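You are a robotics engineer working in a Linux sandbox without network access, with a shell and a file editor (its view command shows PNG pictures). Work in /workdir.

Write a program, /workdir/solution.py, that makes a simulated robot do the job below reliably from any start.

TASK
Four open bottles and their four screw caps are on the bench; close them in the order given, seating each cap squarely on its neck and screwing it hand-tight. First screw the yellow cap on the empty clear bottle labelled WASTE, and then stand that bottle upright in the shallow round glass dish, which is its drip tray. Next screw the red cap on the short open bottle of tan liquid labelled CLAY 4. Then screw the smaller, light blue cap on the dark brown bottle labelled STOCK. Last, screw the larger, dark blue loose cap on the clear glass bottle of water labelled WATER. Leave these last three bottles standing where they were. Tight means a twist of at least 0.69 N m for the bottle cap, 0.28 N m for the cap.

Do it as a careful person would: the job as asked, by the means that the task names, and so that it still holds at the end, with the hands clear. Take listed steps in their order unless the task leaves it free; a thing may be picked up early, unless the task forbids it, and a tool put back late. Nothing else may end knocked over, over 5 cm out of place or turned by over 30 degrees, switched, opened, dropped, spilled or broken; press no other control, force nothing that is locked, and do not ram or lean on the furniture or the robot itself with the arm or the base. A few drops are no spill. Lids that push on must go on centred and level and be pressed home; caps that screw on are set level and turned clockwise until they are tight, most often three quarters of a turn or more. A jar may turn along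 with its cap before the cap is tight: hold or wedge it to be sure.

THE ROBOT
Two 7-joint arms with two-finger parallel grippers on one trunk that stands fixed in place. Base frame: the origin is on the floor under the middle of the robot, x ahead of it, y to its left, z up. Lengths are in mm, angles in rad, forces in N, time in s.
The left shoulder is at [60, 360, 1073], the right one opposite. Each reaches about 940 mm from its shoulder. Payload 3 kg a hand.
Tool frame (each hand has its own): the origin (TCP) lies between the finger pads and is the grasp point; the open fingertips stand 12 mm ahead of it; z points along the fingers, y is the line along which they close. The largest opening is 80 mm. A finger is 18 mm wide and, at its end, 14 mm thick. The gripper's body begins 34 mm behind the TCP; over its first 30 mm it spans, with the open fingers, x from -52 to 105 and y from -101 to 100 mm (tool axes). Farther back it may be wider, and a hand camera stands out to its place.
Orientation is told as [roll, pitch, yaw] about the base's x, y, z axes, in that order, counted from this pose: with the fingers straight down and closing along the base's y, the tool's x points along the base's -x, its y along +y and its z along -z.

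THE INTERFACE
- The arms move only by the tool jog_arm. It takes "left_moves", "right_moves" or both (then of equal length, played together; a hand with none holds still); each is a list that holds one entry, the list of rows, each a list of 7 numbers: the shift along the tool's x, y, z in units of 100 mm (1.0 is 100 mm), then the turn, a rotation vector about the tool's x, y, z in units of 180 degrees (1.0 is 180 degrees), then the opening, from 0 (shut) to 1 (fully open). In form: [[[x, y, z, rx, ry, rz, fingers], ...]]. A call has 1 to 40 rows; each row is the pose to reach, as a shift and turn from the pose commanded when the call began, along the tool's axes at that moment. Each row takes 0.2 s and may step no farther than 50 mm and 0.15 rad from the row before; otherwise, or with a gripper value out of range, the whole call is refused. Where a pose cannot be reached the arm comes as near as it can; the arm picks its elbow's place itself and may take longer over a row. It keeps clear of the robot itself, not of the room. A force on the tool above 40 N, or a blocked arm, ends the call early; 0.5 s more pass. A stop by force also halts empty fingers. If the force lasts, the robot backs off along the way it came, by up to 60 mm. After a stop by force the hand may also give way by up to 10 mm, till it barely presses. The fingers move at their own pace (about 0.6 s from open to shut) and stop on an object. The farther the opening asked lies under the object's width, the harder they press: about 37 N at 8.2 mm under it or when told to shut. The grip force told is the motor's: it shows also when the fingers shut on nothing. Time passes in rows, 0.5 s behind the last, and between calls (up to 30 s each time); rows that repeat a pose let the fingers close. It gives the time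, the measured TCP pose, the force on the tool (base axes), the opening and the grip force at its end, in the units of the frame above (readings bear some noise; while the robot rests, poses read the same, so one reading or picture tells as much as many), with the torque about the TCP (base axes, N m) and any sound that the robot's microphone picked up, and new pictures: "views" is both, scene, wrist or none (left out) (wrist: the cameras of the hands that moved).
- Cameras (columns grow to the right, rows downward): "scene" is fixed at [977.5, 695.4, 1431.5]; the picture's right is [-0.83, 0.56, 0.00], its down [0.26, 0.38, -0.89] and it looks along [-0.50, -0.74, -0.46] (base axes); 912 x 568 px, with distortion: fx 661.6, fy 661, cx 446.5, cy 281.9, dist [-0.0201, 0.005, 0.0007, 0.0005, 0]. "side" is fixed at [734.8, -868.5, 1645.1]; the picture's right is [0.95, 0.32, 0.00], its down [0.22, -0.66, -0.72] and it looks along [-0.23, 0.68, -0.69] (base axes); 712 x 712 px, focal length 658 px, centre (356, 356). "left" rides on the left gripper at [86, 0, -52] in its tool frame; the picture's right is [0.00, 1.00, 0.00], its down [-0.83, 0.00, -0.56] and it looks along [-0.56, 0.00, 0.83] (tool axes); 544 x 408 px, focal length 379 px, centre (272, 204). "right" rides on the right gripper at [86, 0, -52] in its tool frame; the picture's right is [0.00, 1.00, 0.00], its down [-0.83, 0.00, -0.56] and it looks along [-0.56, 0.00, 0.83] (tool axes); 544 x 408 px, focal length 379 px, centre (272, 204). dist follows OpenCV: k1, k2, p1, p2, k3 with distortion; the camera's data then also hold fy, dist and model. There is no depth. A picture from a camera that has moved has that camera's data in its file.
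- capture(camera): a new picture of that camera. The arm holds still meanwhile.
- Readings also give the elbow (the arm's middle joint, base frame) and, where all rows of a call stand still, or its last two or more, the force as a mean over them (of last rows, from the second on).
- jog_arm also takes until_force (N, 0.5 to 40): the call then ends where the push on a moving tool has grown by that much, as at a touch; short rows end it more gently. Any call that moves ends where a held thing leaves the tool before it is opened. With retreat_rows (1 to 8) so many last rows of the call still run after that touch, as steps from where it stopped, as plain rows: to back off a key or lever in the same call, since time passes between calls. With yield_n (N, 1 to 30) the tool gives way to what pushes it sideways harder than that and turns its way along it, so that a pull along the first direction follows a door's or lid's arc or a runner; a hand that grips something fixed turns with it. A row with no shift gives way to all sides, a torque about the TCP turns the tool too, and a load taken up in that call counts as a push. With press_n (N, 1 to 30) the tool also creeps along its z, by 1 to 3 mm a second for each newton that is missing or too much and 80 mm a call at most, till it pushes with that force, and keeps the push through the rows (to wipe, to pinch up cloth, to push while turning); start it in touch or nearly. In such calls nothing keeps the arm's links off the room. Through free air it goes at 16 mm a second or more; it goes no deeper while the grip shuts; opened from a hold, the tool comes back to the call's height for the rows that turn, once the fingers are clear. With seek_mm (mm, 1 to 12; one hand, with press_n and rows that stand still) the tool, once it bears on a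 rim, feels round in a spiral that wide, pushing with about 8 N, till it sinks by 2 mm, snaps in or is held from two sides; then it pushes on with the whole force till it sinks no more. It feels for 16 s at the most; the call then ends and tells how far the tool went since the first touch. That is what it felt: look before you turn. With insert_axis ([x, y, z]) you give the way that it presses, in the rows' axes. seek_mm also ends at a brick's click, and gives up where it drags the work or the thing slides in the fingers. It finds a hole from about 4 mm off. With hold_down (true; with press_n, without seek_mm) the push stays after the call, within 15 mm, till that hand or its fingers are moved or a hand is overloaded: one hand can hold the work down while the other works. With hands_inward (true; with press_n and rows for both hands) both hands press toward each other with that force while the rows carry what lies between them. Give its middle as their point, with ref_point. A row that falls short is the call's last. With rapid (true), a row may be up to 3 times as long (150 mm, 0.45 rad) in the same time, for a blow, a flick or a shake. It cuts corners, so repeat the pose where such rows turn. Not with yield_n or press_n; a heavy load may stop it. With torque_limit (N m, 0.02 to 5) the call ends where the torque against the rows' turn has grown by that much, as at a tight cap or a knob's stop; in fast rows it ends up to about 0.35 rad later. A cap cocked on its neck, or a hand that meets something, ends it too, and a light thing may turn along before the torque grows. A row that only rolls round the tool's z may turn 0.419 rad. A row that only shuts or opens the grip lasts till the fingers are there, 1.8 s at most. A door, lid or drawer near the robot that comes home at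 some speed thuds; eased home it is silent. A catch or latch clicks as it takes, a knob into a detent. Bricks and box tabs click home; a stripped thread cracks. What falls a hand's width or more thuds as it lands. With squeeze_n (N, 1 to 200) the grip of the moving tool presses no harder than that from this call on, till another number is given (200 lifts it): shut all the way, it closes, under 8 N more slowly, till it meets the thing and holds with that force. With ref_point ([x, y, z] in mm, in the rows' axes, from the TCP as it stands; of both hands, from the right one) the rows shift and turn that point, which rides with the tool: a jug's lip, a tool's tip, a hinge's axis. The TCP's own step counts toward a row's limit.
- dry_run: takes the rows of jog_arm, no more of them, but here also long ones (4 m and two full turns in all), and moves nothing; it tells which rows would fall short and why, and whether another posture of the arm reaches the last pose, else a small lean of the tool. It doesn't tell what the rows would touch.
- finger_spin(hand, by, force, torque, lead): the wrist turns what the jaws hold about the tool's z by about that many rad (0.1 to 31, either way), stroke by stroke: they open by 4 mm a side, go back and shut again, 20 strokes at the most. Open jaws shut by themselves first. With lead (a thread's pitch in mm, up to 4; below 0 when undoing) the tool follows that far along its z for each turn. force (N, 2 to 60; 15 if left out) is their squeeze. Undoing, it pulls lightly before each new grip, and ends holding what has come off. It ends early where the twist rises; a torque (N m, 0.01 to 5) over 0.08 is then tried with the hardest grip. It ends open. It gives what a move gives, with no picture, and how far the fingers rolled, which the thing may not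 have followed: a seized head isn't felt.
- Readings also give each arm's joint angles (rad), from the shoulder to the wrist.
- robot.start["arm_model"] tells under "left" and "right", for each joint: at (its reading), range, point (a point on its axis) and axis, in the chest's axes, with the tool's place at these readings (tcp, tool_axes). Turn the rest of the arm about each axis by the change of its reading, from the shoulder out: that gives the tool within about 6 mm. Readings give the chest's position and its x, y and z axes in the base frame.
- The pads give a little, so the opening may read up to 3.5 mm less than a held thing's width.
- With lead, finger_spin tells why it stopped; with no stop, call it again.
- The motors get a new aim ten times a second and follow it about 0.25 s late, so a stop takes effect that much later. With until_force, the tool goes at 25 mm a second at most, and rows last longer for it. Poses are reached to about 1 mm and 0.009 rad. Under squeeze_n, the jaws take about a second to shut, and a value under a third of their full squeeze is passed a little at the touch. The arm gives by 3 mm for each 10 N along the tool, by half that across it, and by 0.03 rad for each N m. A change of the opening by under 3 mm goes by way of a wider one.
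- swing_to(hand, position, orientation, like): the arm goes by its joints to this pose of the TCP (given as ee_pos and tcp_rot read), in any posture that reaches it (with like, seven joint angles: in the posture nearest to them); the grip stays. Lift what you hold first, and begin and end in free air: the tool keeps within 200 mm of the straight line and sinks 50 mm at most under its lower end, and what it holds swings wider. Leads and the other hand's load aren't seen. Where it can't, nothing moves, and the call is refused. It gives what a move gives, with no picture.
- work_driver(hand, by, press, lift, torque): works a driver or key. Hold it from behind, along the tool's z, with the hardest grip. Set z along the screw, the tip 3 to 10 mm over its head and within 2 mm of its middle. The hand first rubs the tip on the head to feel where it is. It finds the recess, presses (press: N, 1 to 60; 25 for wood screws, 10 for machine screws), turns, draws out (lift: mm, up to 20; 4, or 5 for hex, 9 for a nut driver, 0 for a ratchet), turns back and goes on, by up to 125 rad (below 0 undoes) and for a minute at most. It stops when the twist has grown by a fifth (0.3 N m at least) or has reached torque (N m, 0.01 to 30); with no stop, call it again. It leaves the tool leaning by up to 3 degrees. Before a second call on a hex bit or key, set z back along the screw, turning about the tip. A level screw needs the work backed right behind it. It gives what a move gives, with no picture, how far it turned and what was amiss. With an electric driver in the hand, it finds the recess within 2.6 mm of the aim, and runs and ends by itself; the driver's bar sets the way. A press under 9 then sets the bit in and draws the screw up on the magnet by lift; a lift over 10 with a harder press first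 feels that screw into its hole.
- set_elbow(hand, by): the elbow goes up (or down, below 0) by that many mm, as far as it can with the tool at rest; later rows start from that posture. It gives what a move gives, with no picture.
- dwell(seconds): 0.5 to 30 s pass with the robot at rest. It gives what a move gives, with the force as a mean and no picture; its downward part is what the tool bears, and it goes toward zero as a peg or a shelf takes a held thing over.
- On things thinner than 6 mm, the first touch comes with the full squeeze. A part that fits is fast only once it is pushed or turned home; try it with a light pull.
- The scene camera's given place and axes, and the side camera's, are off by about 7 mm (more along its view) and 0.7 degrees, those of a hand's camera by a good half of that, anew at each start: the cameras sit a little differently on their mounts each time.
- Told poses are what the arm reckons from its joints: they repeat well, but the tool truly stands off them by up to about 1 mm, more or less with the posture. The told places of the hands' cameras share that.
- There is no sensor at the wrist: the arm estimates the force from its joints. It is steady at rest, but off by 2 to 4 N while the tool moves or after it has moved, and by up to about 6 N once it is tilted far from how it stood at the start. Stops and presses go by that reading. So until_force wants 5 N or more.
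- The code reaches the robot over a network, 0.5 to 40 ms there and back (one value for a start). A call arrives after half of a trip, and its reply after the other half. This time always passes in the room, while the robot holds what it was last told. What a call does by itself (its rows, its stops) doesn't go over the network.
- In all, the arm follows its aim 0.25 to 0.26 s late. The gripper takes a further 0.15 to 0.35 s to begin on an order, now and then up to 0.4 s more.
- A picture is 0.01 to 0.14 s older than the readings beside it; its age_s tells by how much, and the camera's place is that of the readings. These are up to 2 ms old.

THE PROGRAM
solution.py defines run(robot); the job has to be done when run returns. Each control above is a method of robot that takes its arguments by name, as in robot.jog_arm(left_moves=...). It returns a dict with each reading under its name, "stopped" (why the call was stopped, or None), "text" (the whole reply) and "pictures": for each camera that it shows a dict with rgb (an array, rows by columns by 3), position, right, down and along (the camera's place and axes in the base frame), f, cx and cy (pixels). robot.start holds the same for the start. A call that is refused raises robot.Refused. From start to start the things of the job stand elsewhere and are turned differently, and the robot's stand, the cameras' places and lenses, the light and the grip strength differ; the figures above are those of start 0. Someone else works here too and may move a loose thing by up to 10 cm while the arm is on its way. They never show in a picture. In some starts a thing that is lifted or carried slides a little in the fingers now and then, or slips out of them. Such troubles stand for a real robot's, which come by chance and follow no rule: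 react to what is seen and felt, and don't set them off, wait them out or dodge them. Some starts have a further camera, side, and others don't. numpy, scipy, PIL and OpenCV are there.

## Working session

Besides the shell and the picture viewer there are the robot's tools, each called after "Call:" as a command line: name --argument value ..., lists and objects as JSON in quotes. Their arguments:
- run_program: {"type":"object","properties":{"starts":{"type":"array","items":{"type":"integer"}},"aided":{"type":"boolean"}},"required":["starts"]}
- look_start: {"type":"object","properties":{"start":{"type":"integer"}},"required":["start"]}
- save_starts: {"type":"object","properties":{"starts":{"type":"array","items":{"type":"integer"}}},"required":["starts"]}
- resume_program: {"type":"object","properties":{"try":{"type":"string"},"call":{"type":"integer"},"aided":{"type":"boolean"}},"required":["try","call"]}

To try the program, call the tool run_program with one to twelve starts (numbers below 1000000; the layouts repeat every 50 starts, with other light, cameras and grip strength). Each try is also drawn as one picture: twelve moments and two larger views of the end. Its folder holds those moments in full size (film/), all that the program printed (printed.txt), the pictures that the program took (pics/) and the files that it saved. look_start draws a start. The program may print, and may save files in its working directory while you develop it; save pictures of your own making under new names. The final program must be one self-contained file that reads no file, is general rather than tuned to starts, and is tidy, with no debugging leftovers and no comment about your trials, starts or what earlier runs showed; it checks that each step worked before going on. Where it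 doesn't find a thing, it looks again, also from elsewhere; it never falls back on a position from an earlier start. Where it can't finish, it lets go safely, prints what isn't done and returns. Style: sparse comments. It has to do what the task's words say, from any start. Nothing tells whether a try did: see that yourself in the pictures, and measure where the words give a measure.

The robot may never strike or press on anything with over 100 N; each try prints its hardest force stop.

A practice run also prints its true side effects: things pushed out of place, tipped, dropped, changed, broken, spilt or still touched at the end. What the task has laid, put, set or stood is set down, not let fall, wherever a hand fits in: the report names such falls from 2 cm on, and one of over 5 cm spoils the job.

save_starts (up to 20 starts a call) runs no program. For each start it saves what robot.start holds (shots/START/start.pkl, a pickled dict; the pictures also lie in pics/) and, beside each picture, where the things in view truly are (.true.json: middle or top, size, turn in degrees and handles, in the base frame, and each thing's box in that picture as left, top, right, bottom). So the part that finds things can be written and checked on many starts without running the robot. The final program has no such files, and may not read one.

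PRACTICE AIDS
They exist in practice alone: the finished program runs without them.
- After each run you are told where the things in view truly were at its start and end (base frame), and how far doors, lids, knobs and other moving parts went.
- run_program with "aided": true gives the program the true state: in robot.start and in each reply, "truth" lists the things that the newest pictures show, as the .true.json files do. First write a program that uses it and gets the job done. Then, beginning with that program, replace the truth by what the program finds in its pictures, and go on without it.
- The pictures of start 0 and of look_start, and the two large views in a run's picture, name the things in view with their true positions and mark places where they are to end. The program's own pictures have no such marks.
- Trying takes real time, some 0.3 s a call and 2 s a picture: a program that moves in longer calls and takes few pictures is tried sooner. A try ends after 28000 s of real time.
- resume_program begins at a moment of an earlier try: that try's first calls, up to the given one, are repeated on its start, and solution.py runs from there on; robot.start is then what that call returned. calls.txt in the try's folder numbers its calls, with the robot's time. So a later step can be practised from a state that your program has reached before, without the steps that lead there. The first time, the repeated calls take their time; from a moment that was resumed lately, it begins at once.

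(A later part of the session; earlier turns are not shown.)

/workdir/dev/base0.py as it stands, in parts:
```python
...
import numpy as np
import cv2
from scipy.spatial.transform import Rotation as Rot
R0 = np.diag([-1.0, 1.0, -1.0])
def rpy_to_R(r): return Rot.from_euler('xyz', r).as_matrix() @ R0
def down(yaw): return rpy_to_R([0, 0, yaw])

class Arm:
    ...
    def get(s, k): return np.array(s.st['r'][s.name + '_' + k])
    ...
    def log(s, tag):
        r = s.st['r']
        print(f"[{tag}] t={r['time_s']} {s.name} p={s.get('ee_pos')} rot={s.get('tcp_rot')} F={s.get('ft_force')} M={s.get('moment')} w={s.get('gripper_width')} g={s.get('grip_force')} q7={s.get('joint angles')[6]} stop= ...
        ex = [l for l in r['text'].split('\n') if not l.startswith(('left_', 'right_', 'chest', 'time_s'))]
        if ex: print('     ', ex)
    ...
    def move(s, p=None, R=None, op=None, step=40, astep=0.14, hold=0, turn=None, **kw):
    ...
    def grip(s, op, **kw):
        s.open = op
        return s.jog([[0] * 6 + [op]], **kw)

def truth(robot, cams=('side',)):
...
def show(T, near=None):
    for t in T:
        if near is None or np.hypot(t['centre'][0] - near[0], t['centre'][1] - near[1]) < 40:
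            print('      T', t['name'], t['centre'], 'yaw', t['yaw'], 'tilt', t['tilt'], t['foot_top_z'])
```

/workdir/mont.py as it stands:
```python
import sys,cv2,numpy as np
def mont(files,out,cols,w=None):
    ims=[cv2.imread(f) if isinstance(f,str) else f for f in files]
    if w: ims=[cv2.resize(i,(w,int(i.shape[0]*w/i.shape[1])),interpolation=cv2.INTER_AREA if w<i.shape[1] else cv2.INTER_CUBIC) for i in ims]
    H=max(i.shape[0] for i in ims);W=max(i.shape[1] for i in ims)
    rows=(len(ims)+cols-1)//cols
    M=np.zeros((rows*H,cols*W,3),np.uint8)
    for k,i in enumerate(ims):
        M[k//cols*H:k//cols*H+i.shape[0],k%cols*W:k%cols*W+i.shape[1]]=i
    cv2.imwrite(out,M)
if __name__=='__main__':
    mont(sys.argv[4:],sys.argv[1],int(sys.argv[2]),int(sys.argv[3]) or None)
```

View /workdir/v/a.png

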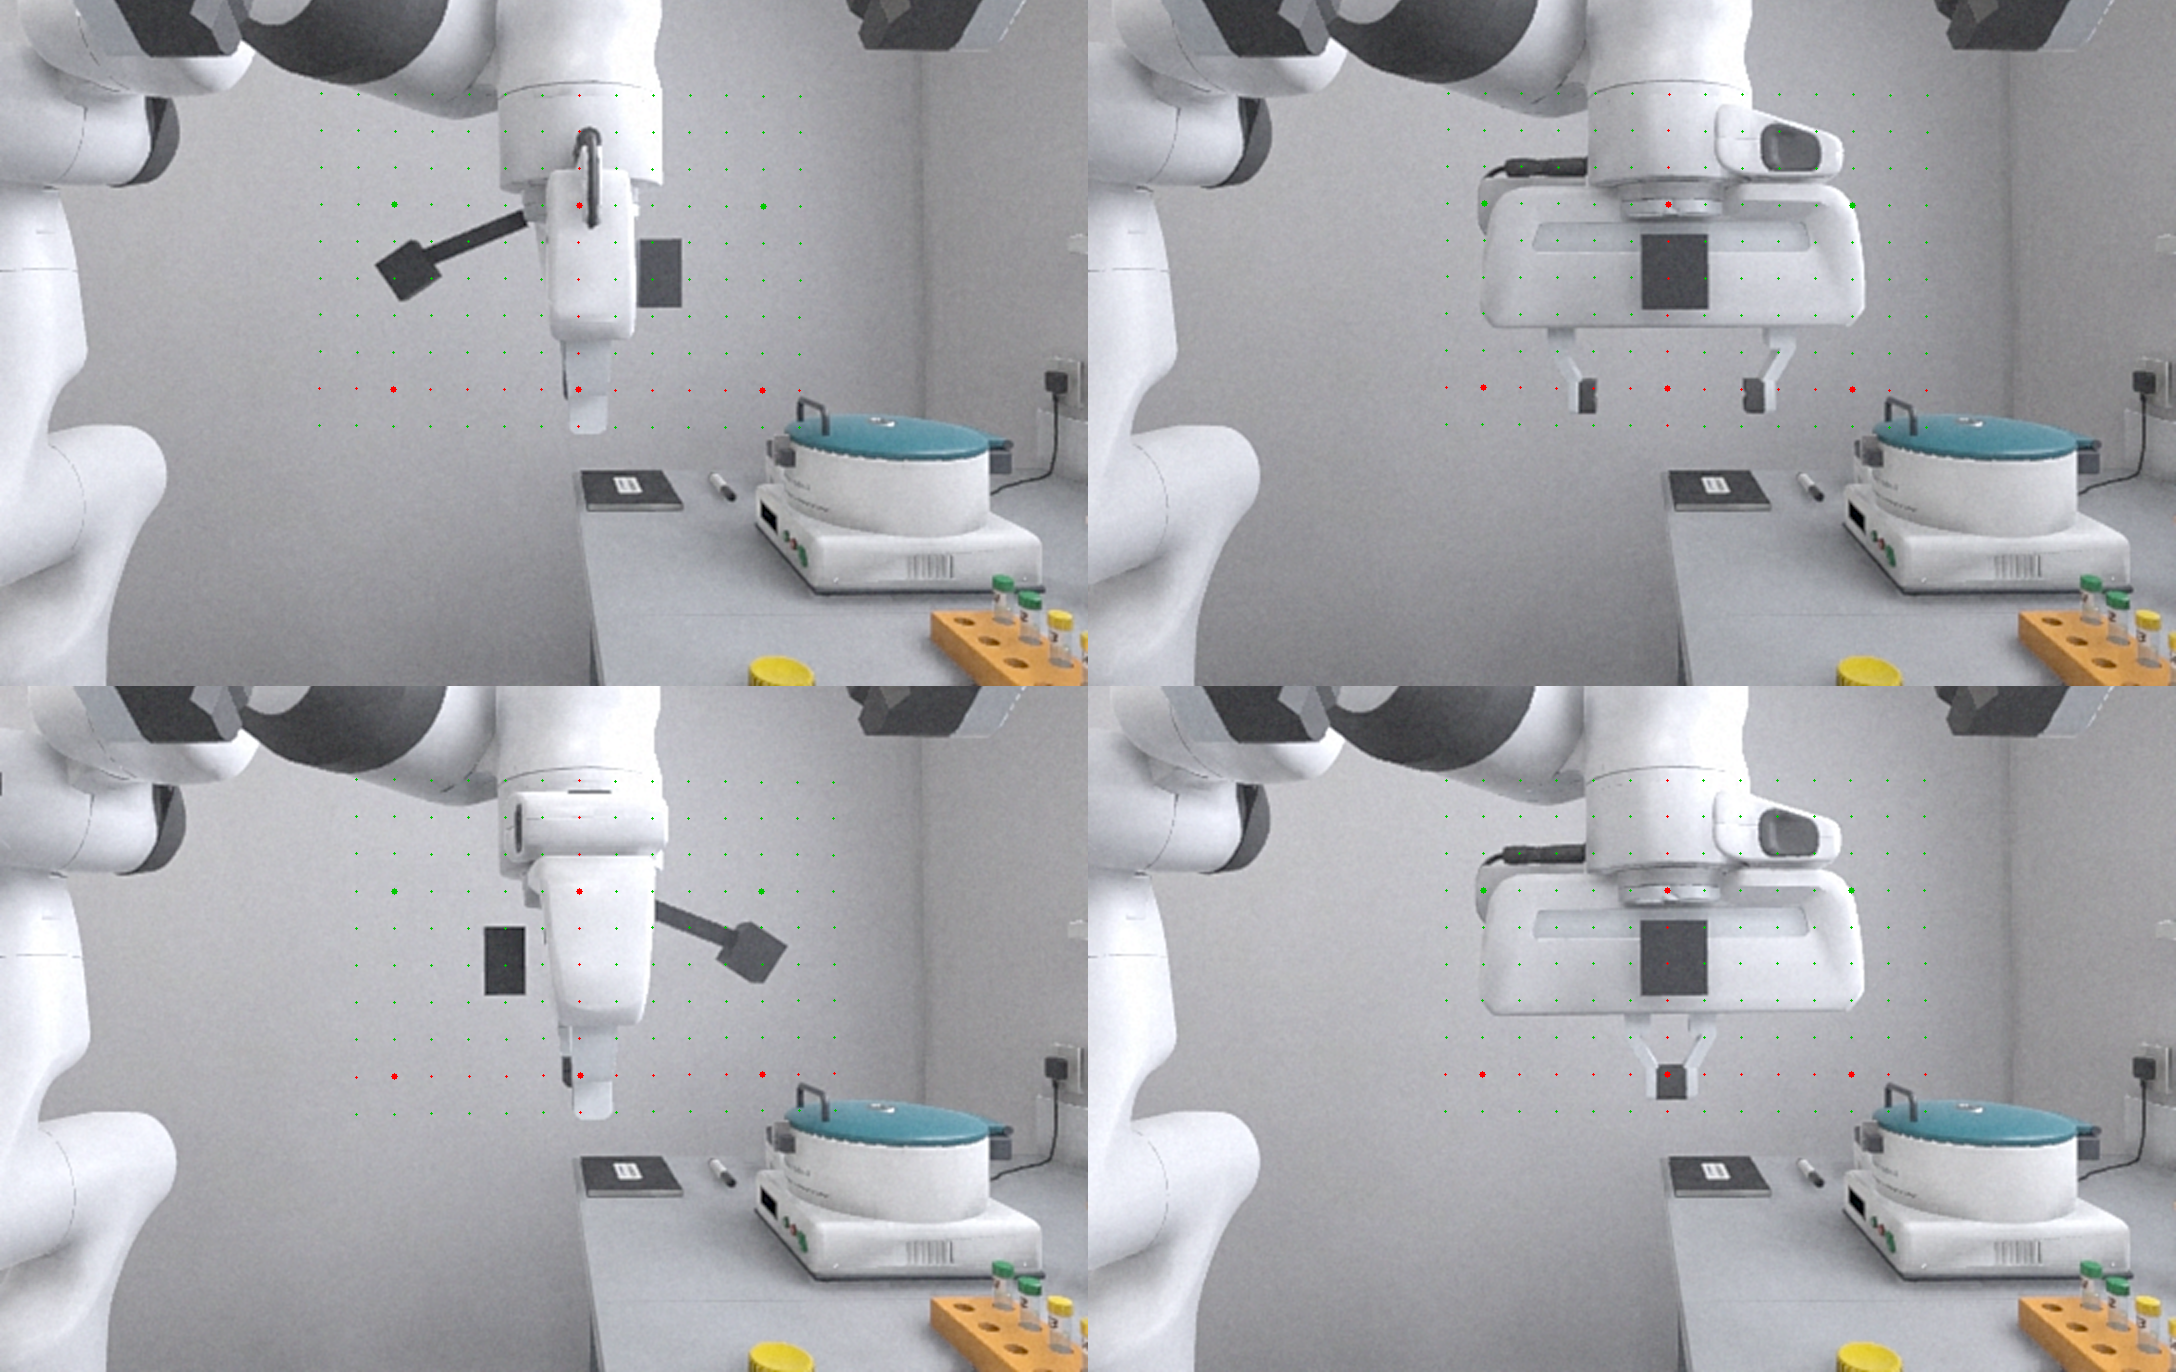

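```bash
cd /workdir; ls runs/003_start0/pics/*left.png; python3 mont.py v/a.png 3 0 runs/003_start0/pics/{001,002,004,006,007,008}_left.png
```

```text
runs/003_start0/pics/000_left.png
runs/003_start0/pics/001_left.png
runs/003_start0/pics/002_left.png
runs/003_start0/pics/003_left.png
runs/003_start0/pics/004_left.png
runs/003_start0/pics/006_left.png
runs/003_start0/pics/007_left.png
runs/003_start0/pics/008_left.png
runs/003_start0/pics/009_left.png
runs/003_start0/pics/011_left.png
runs/003_start0/pics/060_left.png
```

View /workdir/v/a.png

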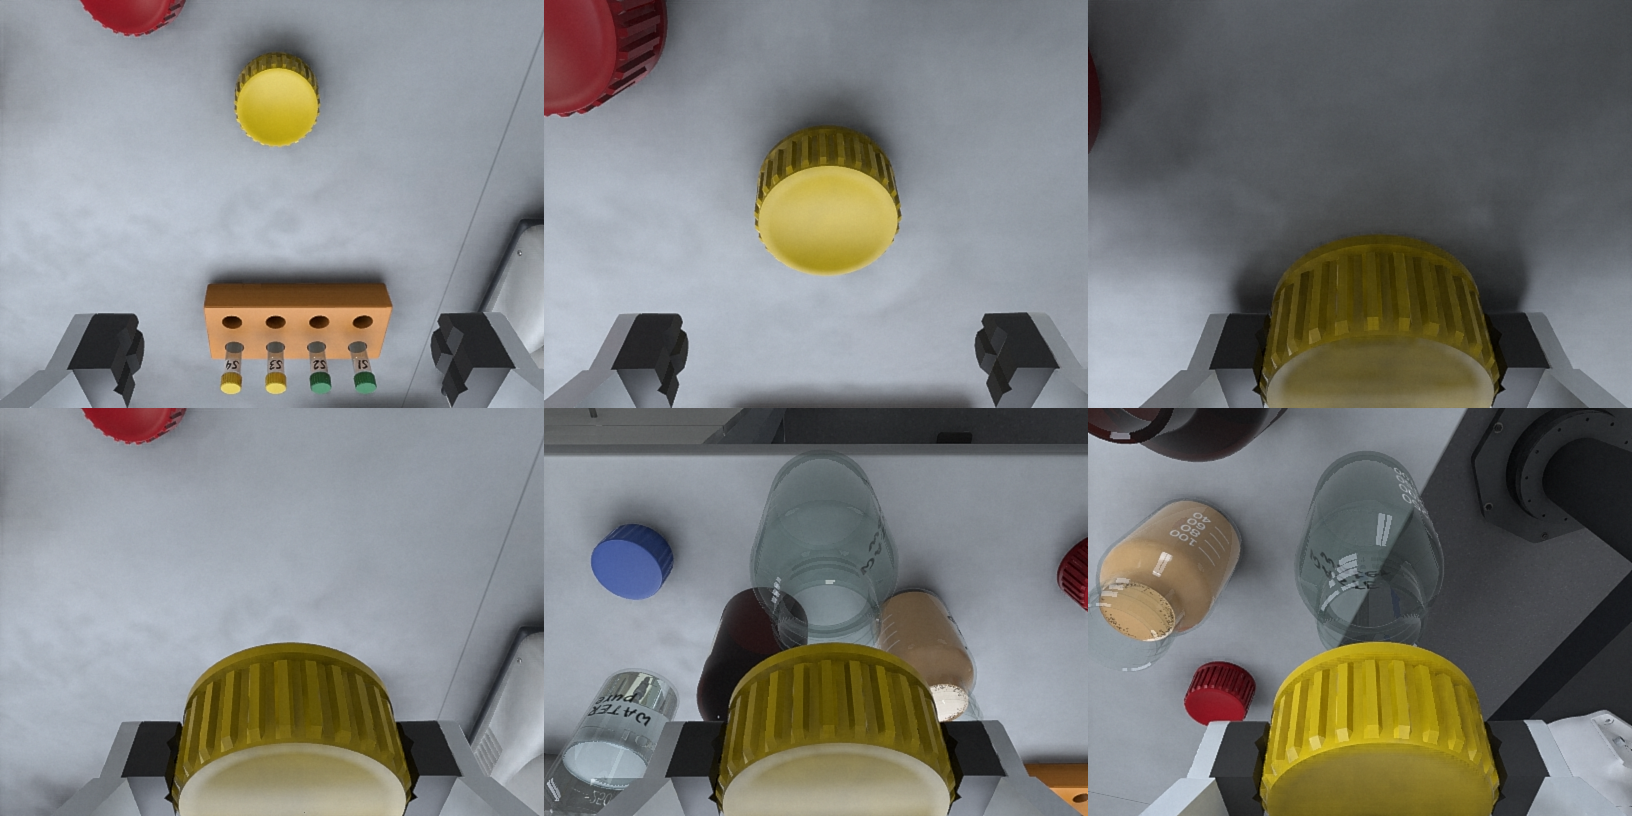

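```bash
cd /workdir; cat > dev/kin0.py <<'E'

def unit(v):
    return v / np.maximum(np.linalg.norm(v, axis=-1, keepdims=True), 1e-9)


def dot(a, b):
    return (a * b).sum(-1)


def wrap(a):
    return (a + math.pi) % (2 * math.pi) - math.pi


def twist_between(a, b, axis):
    return np.arctan2(dot(np.cross(a, b), axis), dot(a, b) - dot(a, axis) * dot(b, axis))


class Chain:
    """Kinematics of one arm, from the model that the robot tells."""

    def __init__(self, model, start):
        chest = np.array(start['chest axes']).T
        origin = np.array(start['chest position'])
        self.at = np.array(model['at'])
        self.lo, self.hi = np.array(model['range']).T
        self.point = np.array(model['point']) @ chest.T + origin
        self.axis = unit(np.array(model['axis']) @ chest.T)
        self.tcp = chest @ model['tcp'] + origin
        self.tool = chest @ np.array(model['tool_axes']).T
        P, A = self.point, self.axis
        self.shoulder = P[0]
        upper, fore = P[3] - P[0], P[4] - P[3]
        self.upper, self.fore = np.linalg.norm(upper), np.linalg.norm(fore)
        self.upper_skew = math.acos(abs(unit(upper) @ A[2]))
        self.fore_skew = math.acos(abs(unit(fore) @ A[4]))
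        self.wrist = self.tool.T @ (P[5] - self.tcp)
        self.a6, self.a7 = self.tool.T @ A[5], self.tool.T @ A[6]
        self.sign = np.sign([upper @ A[2], np.cross(upper, fore) @ A[3], fore @ A[4]])
        self.zero = self.at - self.twists(list(A), self.tool[:, 0])

    @staticmethod
    def twists(axes, tool_x):
        a = [np.array([0.0, 1.0, 0.0])] + axes + [tool_x]
        return np.stack([twist_between(a[i], a[i + 2], a[i + 1]) for i in range(7)], -1)

    def forward(self, q):
        R, t, points, axes = np.eye(3), np.zeros(3), [], []
        for p, a, d in zip(self.point, self.axis, np.asarray(q) - self.at):
            points.append(R @ p + t)
            axes.append(R @ a)
            turn = Rot.from_rotvec(a * d).as_matrix()
            t = t + R @ (p - turn @ p)
            R = R @ turn
        return R @ self.tcp + t, R @ self.tool, np.array(points), np.array(axes)

    def postures(self, p, R, n=60):
        """All sampled joint solutions for a tool pose, each with its margin to the limits."""
        q7 = np.linspace(self.lo[6], self.hi[6], n)
        back = Rot.from_rotvec(np.outer(self.at[6] - q7, self.a7))
        wrist = p + back.apply(self.wrist) @ R.T
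        a6 = back.apply(self.a6) @ R.T
        line = wrist - self.shoulder
        d = np.linalg.norm(line, axis=1)
        line = line / d[:, None]
        at_wrist = np.arccos(np.clip((d * d + self.fore ** 2 - self.upper ** 2) / (2 * d * self.fore), -1, 1))
        at_shoulder = np.arccos(np.clip((d * d + self.upper ** 2 - self.fore ** 2) / (2 * d * self.upper), -1, 1))
        e1 = unit(line - dot(line, a6)[:, None] * a6)
        e2 = np.cross(a6, e1)
        c = np.cos(at_wrist - self.fore_skew) / np.maximum(dot(line, e1), 1e-6)
        ok = np.tile((c < 1) & (at_wrist > self.fore_skew + 0.01), 2)
        s = np.sqrt(np.maximum(1 - c * c, 0))
        a5 = np.concatenate([c[:, None] * e1 + k * s[:, None] * e2 for k in (1, -1)])[ok]
        line, a6 = np.tile(line, (2, 1))[ok], np.tile(a6, (2, 1))[ok]
        lean = np.tile(at_shoulder - self.upper_skew, 2)[ok, None]
        side = -unit(a5 - dot(a5, line)[:, None] * line)
        a3 = np.cos(lean) * line + np.sin(lean) * side
        a4 = np.cross(side, line)
        a1 = np.broadcast_to(self.axis[0], a3.shape)
        a7 = np.broadcast_to(R @ self.a7, a3.shape)
        a2 = unit(np.cross(a1, a3))
        s3, s4, s5 = self.sign
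        q = np.concatenate([self.twists([a1, k * a2, s3 * a3, s4 * a4, s5 * a5, a6, a7], R[:, 0]) for k in (1, -1)])
        mid = (self.lo + self.hi) / 2
        q = mid + wrap(q + self.zero - mid)
        margin = np.minimum(q - self.lo, self.hi - q).min(1) if len(q) else np.zeros(0)
        return q[margin > 0], margin[margin > 0]
E
cat > dev/t1.py <<'E'
exec(open('dev/base0.py').read()+open('dev/kin0.py').read())
np.set_printoptions(precision=3,suppress=True,linewidth=200)
st=pickle.load(open('shots/0/start.pkl','rb'))
am,out=pickle.load(open('runs/004_start0/hand.pkl','rb'))
for n in('left','right'):
    C=Chain(st['arm_model'][n],st)
    print(C.upper,C.fore,C.upper_skew,C.fore_skew,C.wrist,C.zero)
    for r,_ in out[:4]:
        q=np.array(r[n+'_joint angles']);p,R,P,A=C.forward(q)
        Q,m=C.postures(p,R,600)
        k=np.argmin(np.abs(Q-q).max(1))
        print(p-r[n+'_ee_pos'],Rot.from_matrix(R.T@rpy_to_R(r[n+'_tcp_rot'])).as_rotvec(),q,Q[k]-q)
def level(az):
    z=np.array([math.cos(az),math.sin(az),0]);x=np.array([0,0,1.]);return np.stack([x,np.cross(z,x),z],1)
for az in(0,20,40,70):
    Q,m=C.postures(np.array([582,72,965]),level(math.radians(az)),40)
    print(az)
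    for q,mm in zip(Q,m):
        P=C.forward(q)[2]
        if P[4][2]>950 and P[3][2]>1000 and abs(q[0])<2: print(q,round(mm,2),P[3].round(),P[4].round())
s10=pickle.load(open('shots/10/start.pkl','rb'));print(s10['text']);print(s10['arm_model']['left']['tool_axes'],rpy_to_R(s10['left_tcp_rot']))
E
python3 dev/t1.py
```

```text
326.6398781748731 392.7873039285384 0.2552987085753472 0.21157003119522855 [  85.116   22.366 -207.015] [-0.    -0.     0.     0.     0.    -0.    -1.571]
[ 0.23  -0.227  0.115] [-0.001  0.001 -0.   ] [ 0.227 -0.143  0.236  1.897  0.035  1.384  0.454] [ 0.254  0.515 -0.237 -0.934 -0.034  0.423  0.027]
[ 0.112 -0.156  0.155] [-0.001  0.001  0.   ] [ 0.271 -0.14   0.195  1.894  0.03   1.386 -0.33 ] [ 0.189  0.514 -0.165 -0.934 -0.039  0.423  0.027]
[-0.085 -0.155  0.171] [-0.    -0.    -0.002] [ 0.314 -0.138  0.155  1.892  0.023  1.389 -1.114] [ 0.164  0.512 -0.151 -0.934 -0.023  0.423  0.018]
[-0.12   0.079 -0.455] [-0.001  0.001  0.   ] [ 0.398 -0.141  0.077  1.901  0.01   1.377 -2.637] [ 0.067  0.511 -0.054 -0.934 -0.019  0.423  0.012]
326.62744834315754 392.7876983408966 0.2553851778757824 0.2116286036595511 [  82.738  -30.    -207.025] [ 0.     0.    -0.     0.    -0.    -0.     1.571]
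[ 0.534 -0.797 -0.137] [-0.002 -0.    -0.001] [ 0.614 -0.445 -0.487  2.114  0.791  1.326 -1.58 ] [-0.861  0.584  0.707 -0.904  0.176  0.397  0.178]
[ 0.534 -0.697 -0.137] [-0.002 -0.    -0.001] [ 0.614 -0.445 -0.487  2.114  0.791  1.326 -1.58 ] [-0.861  0.584  0.707 -0.904  0.176  0.397  0.178]
[ 0.534 -0.797 -0.237] [-0.002 -0.    -0.001] [ 0.614 -0.445 -0.487  2.114  0.791  1.326 -1.58 ] [-0.861  0.584  0.707 -0.904  0.176  0.397  0.178]
[ 0.534 -0.697 -0.137] [-0.002 -0.    -0.001] [ 0.614 -0.445 -0.487  2.114  0.791  1.326 -1.58 ] [-0.861  0.584  0.707 -0.904  0.176  0.397  0.178]
0
[ 1.544  1.686 -1.472  1.232 -0.322  0.328 -1.152] 0.04 [ 150.  -49. 1028.] [489. 142. 972.]
[ 1.529  1.562 -1.36   1.221 -0.616  0.37  -1.006] 0.17 [ 154.  -48. 1059.] [487. 148. 991.]
[ 1.483  1.396 -1.174  1.204 -0.976  0.465 -0.859] 0.33 [ 164.  -51. 1097.] [ 486.  155. 1009.]
[ 0.247  1.349  1.035  1.232 -2.82   1.35  -1.152] 0.04 [ 351. -214. 1102.] [511. 124. 980.]
[ 0.416  1.15   0.71   1.221 -2.526  1.261 -1.006] 0.34 [ 325. -184. 1145.] [ 507.  133. 1000.]
[ 0.729  1.005  0.207  1.204 -2.166  1.089 -0.859] 0.7 [ 280. -141. 1174.] [ 499.  145. 1018.]
[-1.597 -1.686  1.67   1.232 -0.322  0.328 -1.152] 0.04 [ 150.  -49. 1028.] [489. 142. 972.]
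[-1.613 -1.562  1.782  1.221 -0.616  0.37  -1.006] 0.17 [ 154.  -48. 1058.] [488. 148. 991.]
[-1.658 -1.395  1.968  1.204 -0.976  0.465 -0.859] 0.33 [ 164.  -51. 1097.] [ 486.  155. 1009.]
20
[ 0.417  0.995  0.471  1.277 -2.712  0.829 -0.712] 0.15 [ 324. -202. 1183.] [ 559.   73. 1030.]
[ 0.656  0.929  0.135  1.265 -2.559  0.752 -0.565] 0.3 [ 293. -167. 1197.] [ 548.   88. 1042.]
[ 0.921  0.935 -0.236  1.25  -2.403  0.652 -0.418] 0.46 [ 258. -132. 1196.] [ 537.  104. 1050.]
[ 1.165  1.018 -0.604  1.232 -2.243  0.529 -0.272] 0.62 [ 223.  -99. 1181.] [ 524.  120. 1054.]
[ 1.353  1.172 -0.942  1.212 -2.075  0.383 -0.125] 0.56 [ 192.  -72. 1151.] [ 512.  135. 1054.]
[ 1.475  1.386 -1.264  1.189 -1.885  0.208  0.022] 0.34 [ 169.  -54. 1107.] [ 500.  149. 1050.]
[-1.977 -1.018  2.538  1.232 -2.243  0.529 -0.272] 0.32 [ 223.  -99. 1181.] [ 524.  120. 1054.]
[-1.789 -1.172  2.199  1.212 -2.075  0.383 -0.125] 0.56 [ 192.  -72. 1151.] [ 512.  135. 1054.]
[-1.667 -1.386  1.877  1.189 -1.885  0.208  0.022] 0.34 [ 169.  -54. 1107.] [ 500.  149. 1050.]
40
[-0.167  1.659  1.441  1.209  2.713  0.382 -1.152] 0.07 [ 383. -332. 1035.] [643. -44. 973.]
[-0.139  1.53   1.319  1.219  2.745  0.422 -1.006] 0.12 [ 385. -325. 1066.] [640. -36. 992.]
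[-0.093  1.4    1.187  1.228  2.785  0.46  -0.859] 0.08 [ 382. -313. 1096.] [ 635.  -26. 1009.]
[-0.026  1.273  1.042  1.236  2.832  0.495 -0.712] 0.03 [ 376. -297. 1126.] [ 628.  -14. 1024.]
[ 1.42   1.294 -1.065  1.238 -2.847  0.504  0.756] 0.02 [ 179.  -60. 1121.] [ 506.  133. 1020.]
[ 1.484  1.423 -1.209  1.231 -2.798  0.47   0.903] 0.06 [ 164.  -51. 1091.] [ 495.  142. 1004.]
[ 1.527  1.555 -1.341  1.222 -2.756  0.433  1.049] 0.11 [ 154.  -48. 1059.] [487. 148. 987.]
[ 1.553  1.687 -1.463  1.212 -2.722  0.394  1.196] 0.04 [ 148.  -49. 1028.] [480. 152. 968.]
[-1.722 -1.294  2.076  1.238 -2.847  0.504  0.756] 0.02 [ 179.  -60. 1121.] [ 506.  133. 1020.]
[-1.658 -1.423  1.932  1.231 -2.798  0.47   0.903] 0.06 [ 164.  -51. 1091.] [ 495.  142. 1004.]
[-1.614 -1.555  1.801  1.222 -2.756  0.433  1.049] 0.11 [ 154.  -48. 1059.] [487. 148. 987.]
[-1.589 -1.686  1.678  1.212 -2.722  0.394  1.196] 0.04 [ 148.  -49. 1028.] [480. 152. 968.]
70
[-0.111  1.47   1.33   1.227  1.128  0.233  0.609] 0.26 [ 383. -316. 1085.] [ 632.  -17. 1027.]
[-0.127  1.609  1.472  1.247  0.805  0.145  0.756] 0.12 [ 383. -319. 1053.] [ 623.  -11. 1012.]
[-0.128  1.699  1.544  1.263  0.552  0.104  0.903] 0.03 [ 381. -318. 1030.] [615.  -5. 996.]
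[0.323 0.988 0.379 1.227 2.013 0.727 0.609] 0.74 [ 341. -234. 1183.] [ 627.   -8. 1038.]
[ 0.709  0.967 -0.199  1.247  2.336  0.932  0.756] 0.53 [ 303. -173. 1186.] [ 614.    6. 1027.]
[ 0.987  1.076 -0.617  1.263  2.59   1.058  0.903] 0.27 [ 271. -128. 1164.] [ 603.   17. 1012.]
[ 1.17   1.245 -0.924  1.273  2.82   1.135  1.049] 0.04 [ 244.  -96. 1127.] [592.  26. 993.]
[-1.972 -1.244  2.217  1.273  2.82   1.135  1.049] 0.04 [ 244.  -96. 1127.] [592.  25. 993.]
time_s: 0.0
left_ee_pos: [298.2, 420.2, 1180.4]
left_tcp_rot: [0.0, 0.002, 0.0]
left_ft_force: [0.0, 0.0, 0.0]
left_moment: [0.0, 0.0, 0.0]
left_gripper_width: 80.1
left_grip_force: 0.1
left_joint angles: [-0.11, -1.028, -0.084, 2.601, -0.072, 1.569, -0.154]
left_elbow: [-168.1, 342.0, 1307.2]
right_ee_pos: [480.8, 65.2, 1218.3]
right_tcp_rot: [0.0, 0.0, 0.0]
right_ft_force: [0.0, 0.0, 0.0]
right_moment: [0.0, 0.0, 0.0]
right_gripper_width: 80.1
right_grip_force: 0.1
right_joint angles: [0.721, 0.122, 0.077, 1.536, -0.009, 1.484, 0.796]
right_elbow: [146.0, -275.9, 1377.1]
chest position: [-0.0, 0.1, 1073.1]
chest axes: [[1.0, 0.0004, 0.0], [-0.0004, 1.0, 0.0], [0.0, 0.0, 1.0]]
[[-1.0, -0.0001, 0.0014], [-0.0001, 1.0, 0.0], [-0.0014, 0.0, -1.0]] [[-1.     0.    -0.002]
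 [ 0.     1.     0.   ]
 [ 0.002  0.    -1.   ]]
```

```bash
cd /workdir; sed -i 's/np.cos(at_wrist - self.fore_skew)/np.cos(at_wrist + self.fore_skew)/; s/(at_wrist > self.fore_skew + 0.01)/(d < self.upper + self.fore)/; s/at_shoulder - self.upper_skew/at_shoulder + self.upper_skew/' dev/kin0.py; python3 dev/t1.py | head -42
```

```text
326.6398781748731 392.7873039285384 0.2552987085753472 0.21157003119522855 [  85.116   22.366 -207.015] [-0.    -0.     0.     0.     0.    -0.    -1.571]
[ 0.23  -0.227  0.115] [-0.001  0.001 -0.   ] [ 0.227 -0.143  0.236  1.897  0.035  1.384  0.454] [-0.016 -0.001  0.015 -0.     0.002  0.    -0.002]
[ 0.112 -0.156  0.155] [-0.001  0.001  0.   ] [ 0.271 -0.14   0.195  1.894  0.03   1.386 -0.33 ] [-0.013 -0.     0.012 -0.     0.002  0.    -0.001]
[-0.085 -0.155  0.171] [-0.    -0.    -0.002] [ 0.314 -0.138  0.155  1.892  0.023  1.389 -1.114] [-0.01  -0.     0.01  -0.     0.001  0.    -0.001]
[-0.12   0.079 -0.455] [-0.001  0.001  0.   ] [ 0.398 -0.141  0.077  1.901  0.01   1.377 -2.637] [ 0.022  0.    -0.021  0.    -0.003 -0.     0.002]
326.62744834315754 392.7876983408966 0.2553851778757824 0.2116286036595511 [  82.738  -30.    -207.025] [ 0.     0.    -0.     0.    -0.    -0.     1.571]
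[ 0.534 -0.797 -0.137] [-0.002 -0.    -0.001] [ 0.614 -0.445 -0.487  2.114  0.791  1.326 -1.58 ] [-0.014  0.003  0.011 -0.001  0.006  0.004 -0.003]
[ 0.534 -0.697 -0.137] [-0.002 -0.    -0.001] [ 0.614 -0.445 -0.487  2.114  0.791  1.326 -1.58 ] [-0.014  0.003  0.011 -0.001  0.006  0.004 -0.003]
[ 0.534 -0.797 -0.237] [-0.002 -0.    -0.001] [ 0.614 -0.445 -0.487  2.114  0.791  1.326 -1.58 ] [-0.014  0.003  0.011 -0.001  0.006  0.004 -0.003]
[ 0.534 -0.697 -0.137] [-0.002 -0.    -0.001] [ 0.614 -0.445 -0.487  2.114  0.791  1.326 -1.58 ] [-0.014  0.003  0.011 -0.001  0.006  0.004 -0.003]
0
[-0.219  1.076  1.2    2.155 -2.776  1.736 -1.006] 0.09 [ 362. -349. 1197.] [ 375.   -2. 1012.]
[-0.105  0.879  1.076  2.138 -2.607  1.65  -0.859] 0.26 [ 334. -316. 1244.] [ 375.    5. 1022.]
[ 0.098  0.68   0.853  2.115 -2.436  1.522 -0.712] 0.43 [ 294. -275. 1285.] [ 375.   14. 1032.]
[ 0.515  0.514  0.404  2.086 -2.261  1.342 -0.565] 0.6 [ 237. -223. 1311.] [ 375.   25. 1039.]
[ 1.225  0.512 -0.359  2.053 -2.075  1.092 -0.418] 0.79 [ 163. -161. 1311.] [ 375.   36. 1045.]
[ 1.781  0.808 -1.01   2.016 -1.854  0.733 -0.272] 0.92 [  74.  -92. 1260.] [ 375.   48. 1050.]
[-1.09  -1.704  1.587  2.086 -0.88  -0.062 -0.565] 0.02 [ -12.  -44. 1030.] [ 375.   25. 1039.]
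[-1.098 -1.657  1.591  2.053 -1.066 -0.024 -0.418] 0.07 [ -10.  -42. 1044.] [ 375.   36. 1045.]
[-1.109 -1.556  1.628  2.016 -1.288  0.06  -0.272] 0.17 [  -7.  -40. 1073.] [ 375.   48. 1050.]
[-1.916 -0.512  2.782  2.053 -2.075  1.092 -0.418] 0.08 [ 163. -161. 1311.] [ 375.   36. 1045.]
[-1.36  -0.808  2.132  2.016 -1.854  0.733 -0.272] 0.73 [  74.  -92. 1260.] [ 375.   48. 1050.]
20
[-0.02   0.581  0.822  2.199 -2.787  1.222 -0.565] 0.08 [ 281. -304. 1306.] [ 404.  -43. 1039.]
[ 0.302  0.46   0.497  2.184 -2.706  1.152 -0.418] 0.16 [ 244. -261. 1324.] [ 400.  -32. 1045.]
[ 0.77   0.411  0.022  2.166 -2.633  1.069 -0.272] 0.23 [ 204. -218. 1330.] [ 396.  -21. 1050.]
[ 1.239  0.46  -0.458  2.146 -2.571  0.975 -0.125] 0.29 [ 162. -177. 1323.] [ 391.   -9. 1052.]
[ 1.559  0.581 -0.793  2.123 -2.521  0.874  0.022] 0.34 [ 121. -139. 1305.] [ 387.    3. 1053.]
[ 1.749  0.735 -1.001  2.099 -2.485  0.77   0.169] 0.38 [  85. -107. 1278.] [ 382.   15. 1052.]
[ 1.862  0.897 -1.136  2.075 -2.466  0.669  0.315] 0.4 [  54.  -81. 1243.] [ 378.   27. 1049.]
[ 1.933  1.053 -1.229  2.049 -2.463  0.574  0.462] 0.4 [  31.  -63. 1205.] [ 374.   38. 1044.]
[ 1.978  1.198 -1.297  2.024 -2.477  0.489  0.609] 0.39 [  13.  -51. 1167.] [ 370.   48. 1037.]
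[-1.902 -0.459  2.683  2.146 -2.571  0.975 -0.125] 0.18 [ 162. -177. 1323.] [ 391.   -9. 1052.]
[-1.583 -0.581  2.349  2.123 -2.521  0.874  0.022] 0.34 [ 121. -139. 1305.] [ 387.    3. 1053.]
[-1.393 -0.735  2.14   2.099 -2.485  0.77   0.169] 0.38 [  85. -107. 1278.] [ 382.   15. 1052.]
[-1.279 -0.897  2.006  2.075 -2.466  0.669  0.315] 0.4 [  54.  -81. 1243.] [ 378.   27. 1049.]
[-1.209 -1.053  1.912  2.049 -2.463  0.574  0.462] 0.4 [  31.  -63. 1205.] [ 374.   38. 1044.]
[-1.164 -1.198  1.844  2.024 -2.477  0.489  0.609] 0.39 [  13.  -51. 1167.] [ 370.   48. 1037.]
[-1.135 -1.328  1.793  1.999 -2.507  0.416  0.756] 0.36 [   2.  -44. 1131.] [ 367.   58. 1029.]
[-1.116 -1.443  1.753  1.976 -2.551  0.354  0.903] 0.28 [  -6.  -41. 1098.] [ 364.   66. 1020.]
[-1.103 -1.545  1.722  1.954 -2.608  0.304  1.049] 0.18 [ -10.  -41. 1069.] [ 361.   73. 1009.]
[-1.095 -1.634  1.697  1.934 -2.674  0.263  1.196] 0.09 [ -11.  -43. 1042.] [359.  78. 997.]
```

```bash
cd /workdir; sed -i "s/if not l.startswith(('left_', 'right_', 'chest', 'time_s'))/if not l.startswith(('left_', 'right_', 'chest', 'time_s')) and 'joints allow' not in l/; s/ stop={r\['stopped'\]}//" dev/base0.py; sed -i 's/^import cv2/import cv2\nnp.set_printoptions(precision=3,suppress=True,linewidth=200)/' dev/base0.py
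cat > dev/e3.py <<'E'
def level(az):
    z=np.array([math.cos(az),math.sin(az),0]);x=np.array([0,0,1.]);return np.stack([x,np.cross(z,x),z],1)
def rpy(R): return Rot.from_matrix(R @ R0).as_euler('xyz')
def run(robot):
    st = {'r': robot.start}
    L = Arm(robot, 'left', st); R = Arm(robot, 'right', st)
    C = Chain(robot.start['arm_model']['right'], robot.start)
    cap = np.array([700, 360.]); b = np.array([582, 72.])
    L.move([*cap, 1100], down(0))
    L.move([*cap, 919], step=20)
    L.grip(0); L.log('grip')
    L.move([*cap, 1100])
    L.move([*b, 1100])
    L.move(turn=-1.3, astep=0.4)
    for off in ([6, 0], [0, 4], [3, 0]):
        L.move([*(b + off), 1068])
        L.move([*(b + off), 1020], until_force=6, step=2); L.log(f'touch {off}')
        L.move(hold=8, press_n=8); L.log('press')
        show(truth(robot), b)
        L.move([*L.p[:2], 1068])
    L.move([*(b + off), 1020], until_force=6, step=2); L.log(f'touch {off}')
    L.move(hold=8, press_n=10, seek_mm=6); L.log('seek')
    show(truth(robot), b)
    L.move(turn=4.6, astep=0.2, press_n=12, torque_limit=0.6); L.log('turn')
    show(truth(robot), b)
    L.move(L.p + [0, 0, 15], step=5); L.log('lift')
    show(truth(robot), b)
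    L.move(L.p - [0, 0, 25], until_force=6, step=2); L.log('set')
    L.grip(1); L.log('open')
    T = truth(robot); show(T, b)
    b = np.array([t for t in T if t['name'] == 'waste bottle'][0]['centre'][:2])
    L.move([*b, 1200]); L.move([600, 330, 1200], down(-2)); L.move(R=down(0.3))
    Rh = level(math.radians(20)); z = Rh[:, 2]
    pre = np.array([*b, 1100]) - 90 * z
    Q, m = C.postures(pre, Rh)
    q = Q[np.argmin(np.abs(Q - [1.239, 0.46, -0.458, 2.146, -2.571, 0.975, -0.125]).sum(1))]
    print(q)
    st['r'] = robot.swing_to(hand='right', position=list(pre), orientation=list(rpy(Rh)), like=list(q)); R.log('swing'); print(R.get('joint angles'))
    R.p, R.R = pre, Rh
    R.move(np.array([*b, 960]) - 90 * z, step=25, views='wrist'); R.log('low'); print(R.get('joint angles'))
    R.move(np.array([*b, 960]) - 4 * z, step=10, views='wrist'); R.log('in'); print(R.get('joint angles'))
    R.grip(0, views='both'); R.log('hold'); show(truth(robot), b)
    L.move([*b, 1200], down(0.8))
    for zz in (1045, 1040, 1030, 1020, 1010):
        print(zz, robot.dry_run(left_moves=[[[0, 0, (1200 - zz) / 100, 0, 0, k * 0.05, 1] for k in range(-4, 26)]])['text'])
    L.move([*b, 1037], step=20); L.log('down')
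    L.grip(0, views='both'); L.log('grip')
    for k in range(20):
        L.move(turn=0.2, astep=0.05); L.log('turn'); R.log('   ')
        show(truth(robot, ('left',)), b)
    L.grip(1); L.move([*b, 1150], views='both')
    R.grip(1); R.move(R.p - 80 * z)
E
cat dev/base0.py dev/kin0.py dev/e3.py > solution.py
```

```text
(no output)
```

Call:
run_program --starts '[0]' --aided true

```text
start 0: the program ran to its end; ended at 110 s after 91 calls; force stops 0; side effects: none; picture: runs/005_start0/film.png
truly, at the start (base frame, mm): waste bottle middle [582.0, 72.0, 970.0], turned -176.0 degrees; petri dish middle [639.0, -504.0, 907.0], turned -153.0 degrees; sample bottle middle [680.0, 145.0, 957.0], turned -172.0 degrees; lab bottle middle [681.0, 27.0, 968.0], turned 8.0 degrees; water bottle middle [766.0, -96.0, 970.0], turned -94.0 degrees; bottle cap middle [630.0, 280.0, 915.0], turned -90.0 degrees; bottle cap middle [620.0, -180.0, 913.0], turned -90.0 degrees; bottle cap middle [700.0, 360.0, 913.0], turned -90.0 degrees; cap middle [620.0, -60.0, 913.0], turned -90.0 degrees; medium capillary tube middle [900.0, -230.0, 1072.0]; long capillary tube middle [873.0, -346.0, 1072.0]; green capillary tube middle [884.0, -293.0, 1037.0]
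truly, at the end (base frame, mm): waste bottle middle [590.0, 72.0, 970.0], turned -32.0 degrees; petri dish middle [639.0, -504.0, 907.0], turned -153.0 degrees; sample bottle middle [680.0, 145.0, 957.0], turned -172.0 degrees; lab bottle middle [681.0, 27.0, 968.0], turned 8.0 degrees; water bottle middle [766.0, -96.0, 970.0], turned -94.0 degrees; bottle cap middle [593.0, 67.0, 1047.0], turned -145.0 degrees; cap middle [620.0, -60.0, 913.0], turned -90.0 degrees; bottle cap middle [620.0, -180.0, 913.0], turned -90.0 degrees; bottle cap middle [630.0, 280.0, 915.0], turned -90.0 degrees; medium capillary tube middle [900.0, -230.0, 1072.0]; vial head middle [919.0, -183.0, 998.0], turned -90.0 degrees
truly, parts that move: centrifuge mains switch turns from -12 (shut) to 12 (open) degrees: -12 at the start, -12 to -12 on the way, -12 at the end
 71.4 1037.2] rot=[ 0.    -0.002 -2.197] F=[ 4.3 -2.9 -0.3] M=[ 0.06  0.23 -0.05] w=56.0 g=36.0 q7=-1.55
[   ] t=99.5 right p=[585.2  71.5 959.9] rot=[ 1.025  1.569 -1.768] F=[-2.6 -2.3 -0.3] M=[-0.22 -0.19  0.31] w=68.9 g=36.9 q7=-0.278
      T waste bottle [589.0, 73.0, 970.0] yaw -32.0 tilt 0 [900.0, 1041.0]
      T bottle cap [594.0, 74.0, 1047.0] yaw -88.0 tilt 21 [1024.0, 1069.0]
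[turn] t=100.8 left p=[ 589.9   71.1 1037.5] rot=[ 0.     0.002 -2.4  ] F=[ 0.5 -2.2  1.1] M=[ 0.01 -0.15 -0.02] w=56.0 g=36.5 q7=-1.744
[   ] t=100.8 right p=[585.3  71.7 959.9] rot=[ 1.211  1.567 -1.581] F=[-1.7 -2.   0.3] M=[-0.36 -0.1   0.39] w=68.9 g=37.3 q7=-0.279
      T waste bottle [589.0, 73.0, 970.0] yaw -32.0 tilt 0 [900.0, 1041.0]
      T bottle cap [594.0, 73.0, 1047.0] yaw -99.0 tilt 21 [1025.0, 1070.0]
[turn] t=102.1 left p=[ 589.2   71.1 1037.4] rot=[-0.002  0.002 -2.597] F=[ 1.1 -2.6  0.2] M=[0.09 0.04 0.03] w=56.0 g=36.9 q7=-1.922
[   ] t=102.1 right p=[585.4  71.7 959.9] rot=[ 1.211  1.565 -1.581] F=[-1.8 -1.4  0.4] M=[-0.33  0.16  0.29] w=68.9 g=37.7 q7=-0.279
      T waste bottle [589.0, 73.0, 970.0] yaw -32.0 tilt 0 [900.0, 1041.0]
      T bottle cap [593.0, 72.0, 1047.0] yaw -111.0 tilt 21 [1025.0, 1069.0]
[turn] t=103.5 left p=[ 589.4   71.2 1037.3] rot=[-0.004  0.004 -2.8  ] F=[ 1.8 -3.1 -0.5] M=[ 0.06 -0.05 -0.06] w=55.7 g=36.7 q7=-2.114
[   ] t=103.5 right p=[585.6  72.  960.2] rot=[ 0.982  1.566 -1.808] F=[-2.3 -2.4  0.9] M=[-0.47  0.21  0.51] w=68.9 g=37.2 q7=-0.279
      T waste bottle [589.0, 73.0, 970.0] yaw -32.0 tilt 0 [900.0, 1040.0]
      T bottle cap [594.0, 71.0, 1047.0] yaw -122.0 tilt 21 [1025.0, 1069.0]
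[turn] t=104.8 left p=[ 589.1   70.7 1037. ] rot=[ 0.    -0.003 -3.004] F=[-0.2 -3.1  0.1] M=[ 0.02  0.05 -0.04] w=55.7 g=36.3 q7=-2.311
[   ] t=104.8 right p=[586.1  71.7 960.1] rot=[ 0.325  1.565 -2.467] F=[-0.2 -1.7  0.7] M=[-0.45  0.32  0.45] w=68.9 g=37.1 q7=-0.278
      T waste bottle [590.0, 73.0, 970.0] yaw -32.0 tilt 0 [900.0, 1040.0]
      T bottle cap [593.0, 70.0, 1047.0] yaw -134.0 tilt 21 [1024.0, 1069.0]
[turn] t=106.1 left p=[ 589.2   71.  1037.3] rot=[ 0.005 -0.002  3.086] F=[-0.5 -4.1  0.6] M=[-0.17 -0.22  0.09] w=55.7 g=36.6 q7=-2.498
[   ] t=106.1 right p=[586.2  71.5 960. ] rot=[ 0.534  1.564 -2.257] F=[-0.6 -1.3  0.4] M=[-0.48  0.3   0.46] w=68.9 g=37.0 q7=-0.279
      T waste bottle [590.0, 73.0, 970.0] yaw -32.0 tilt 0 [900.0, 1040.0]
      T bottle cap [593.0, 69.0, 1047.0] yaw -145.0 tilt 21 [1024.0, 1069.0]
```

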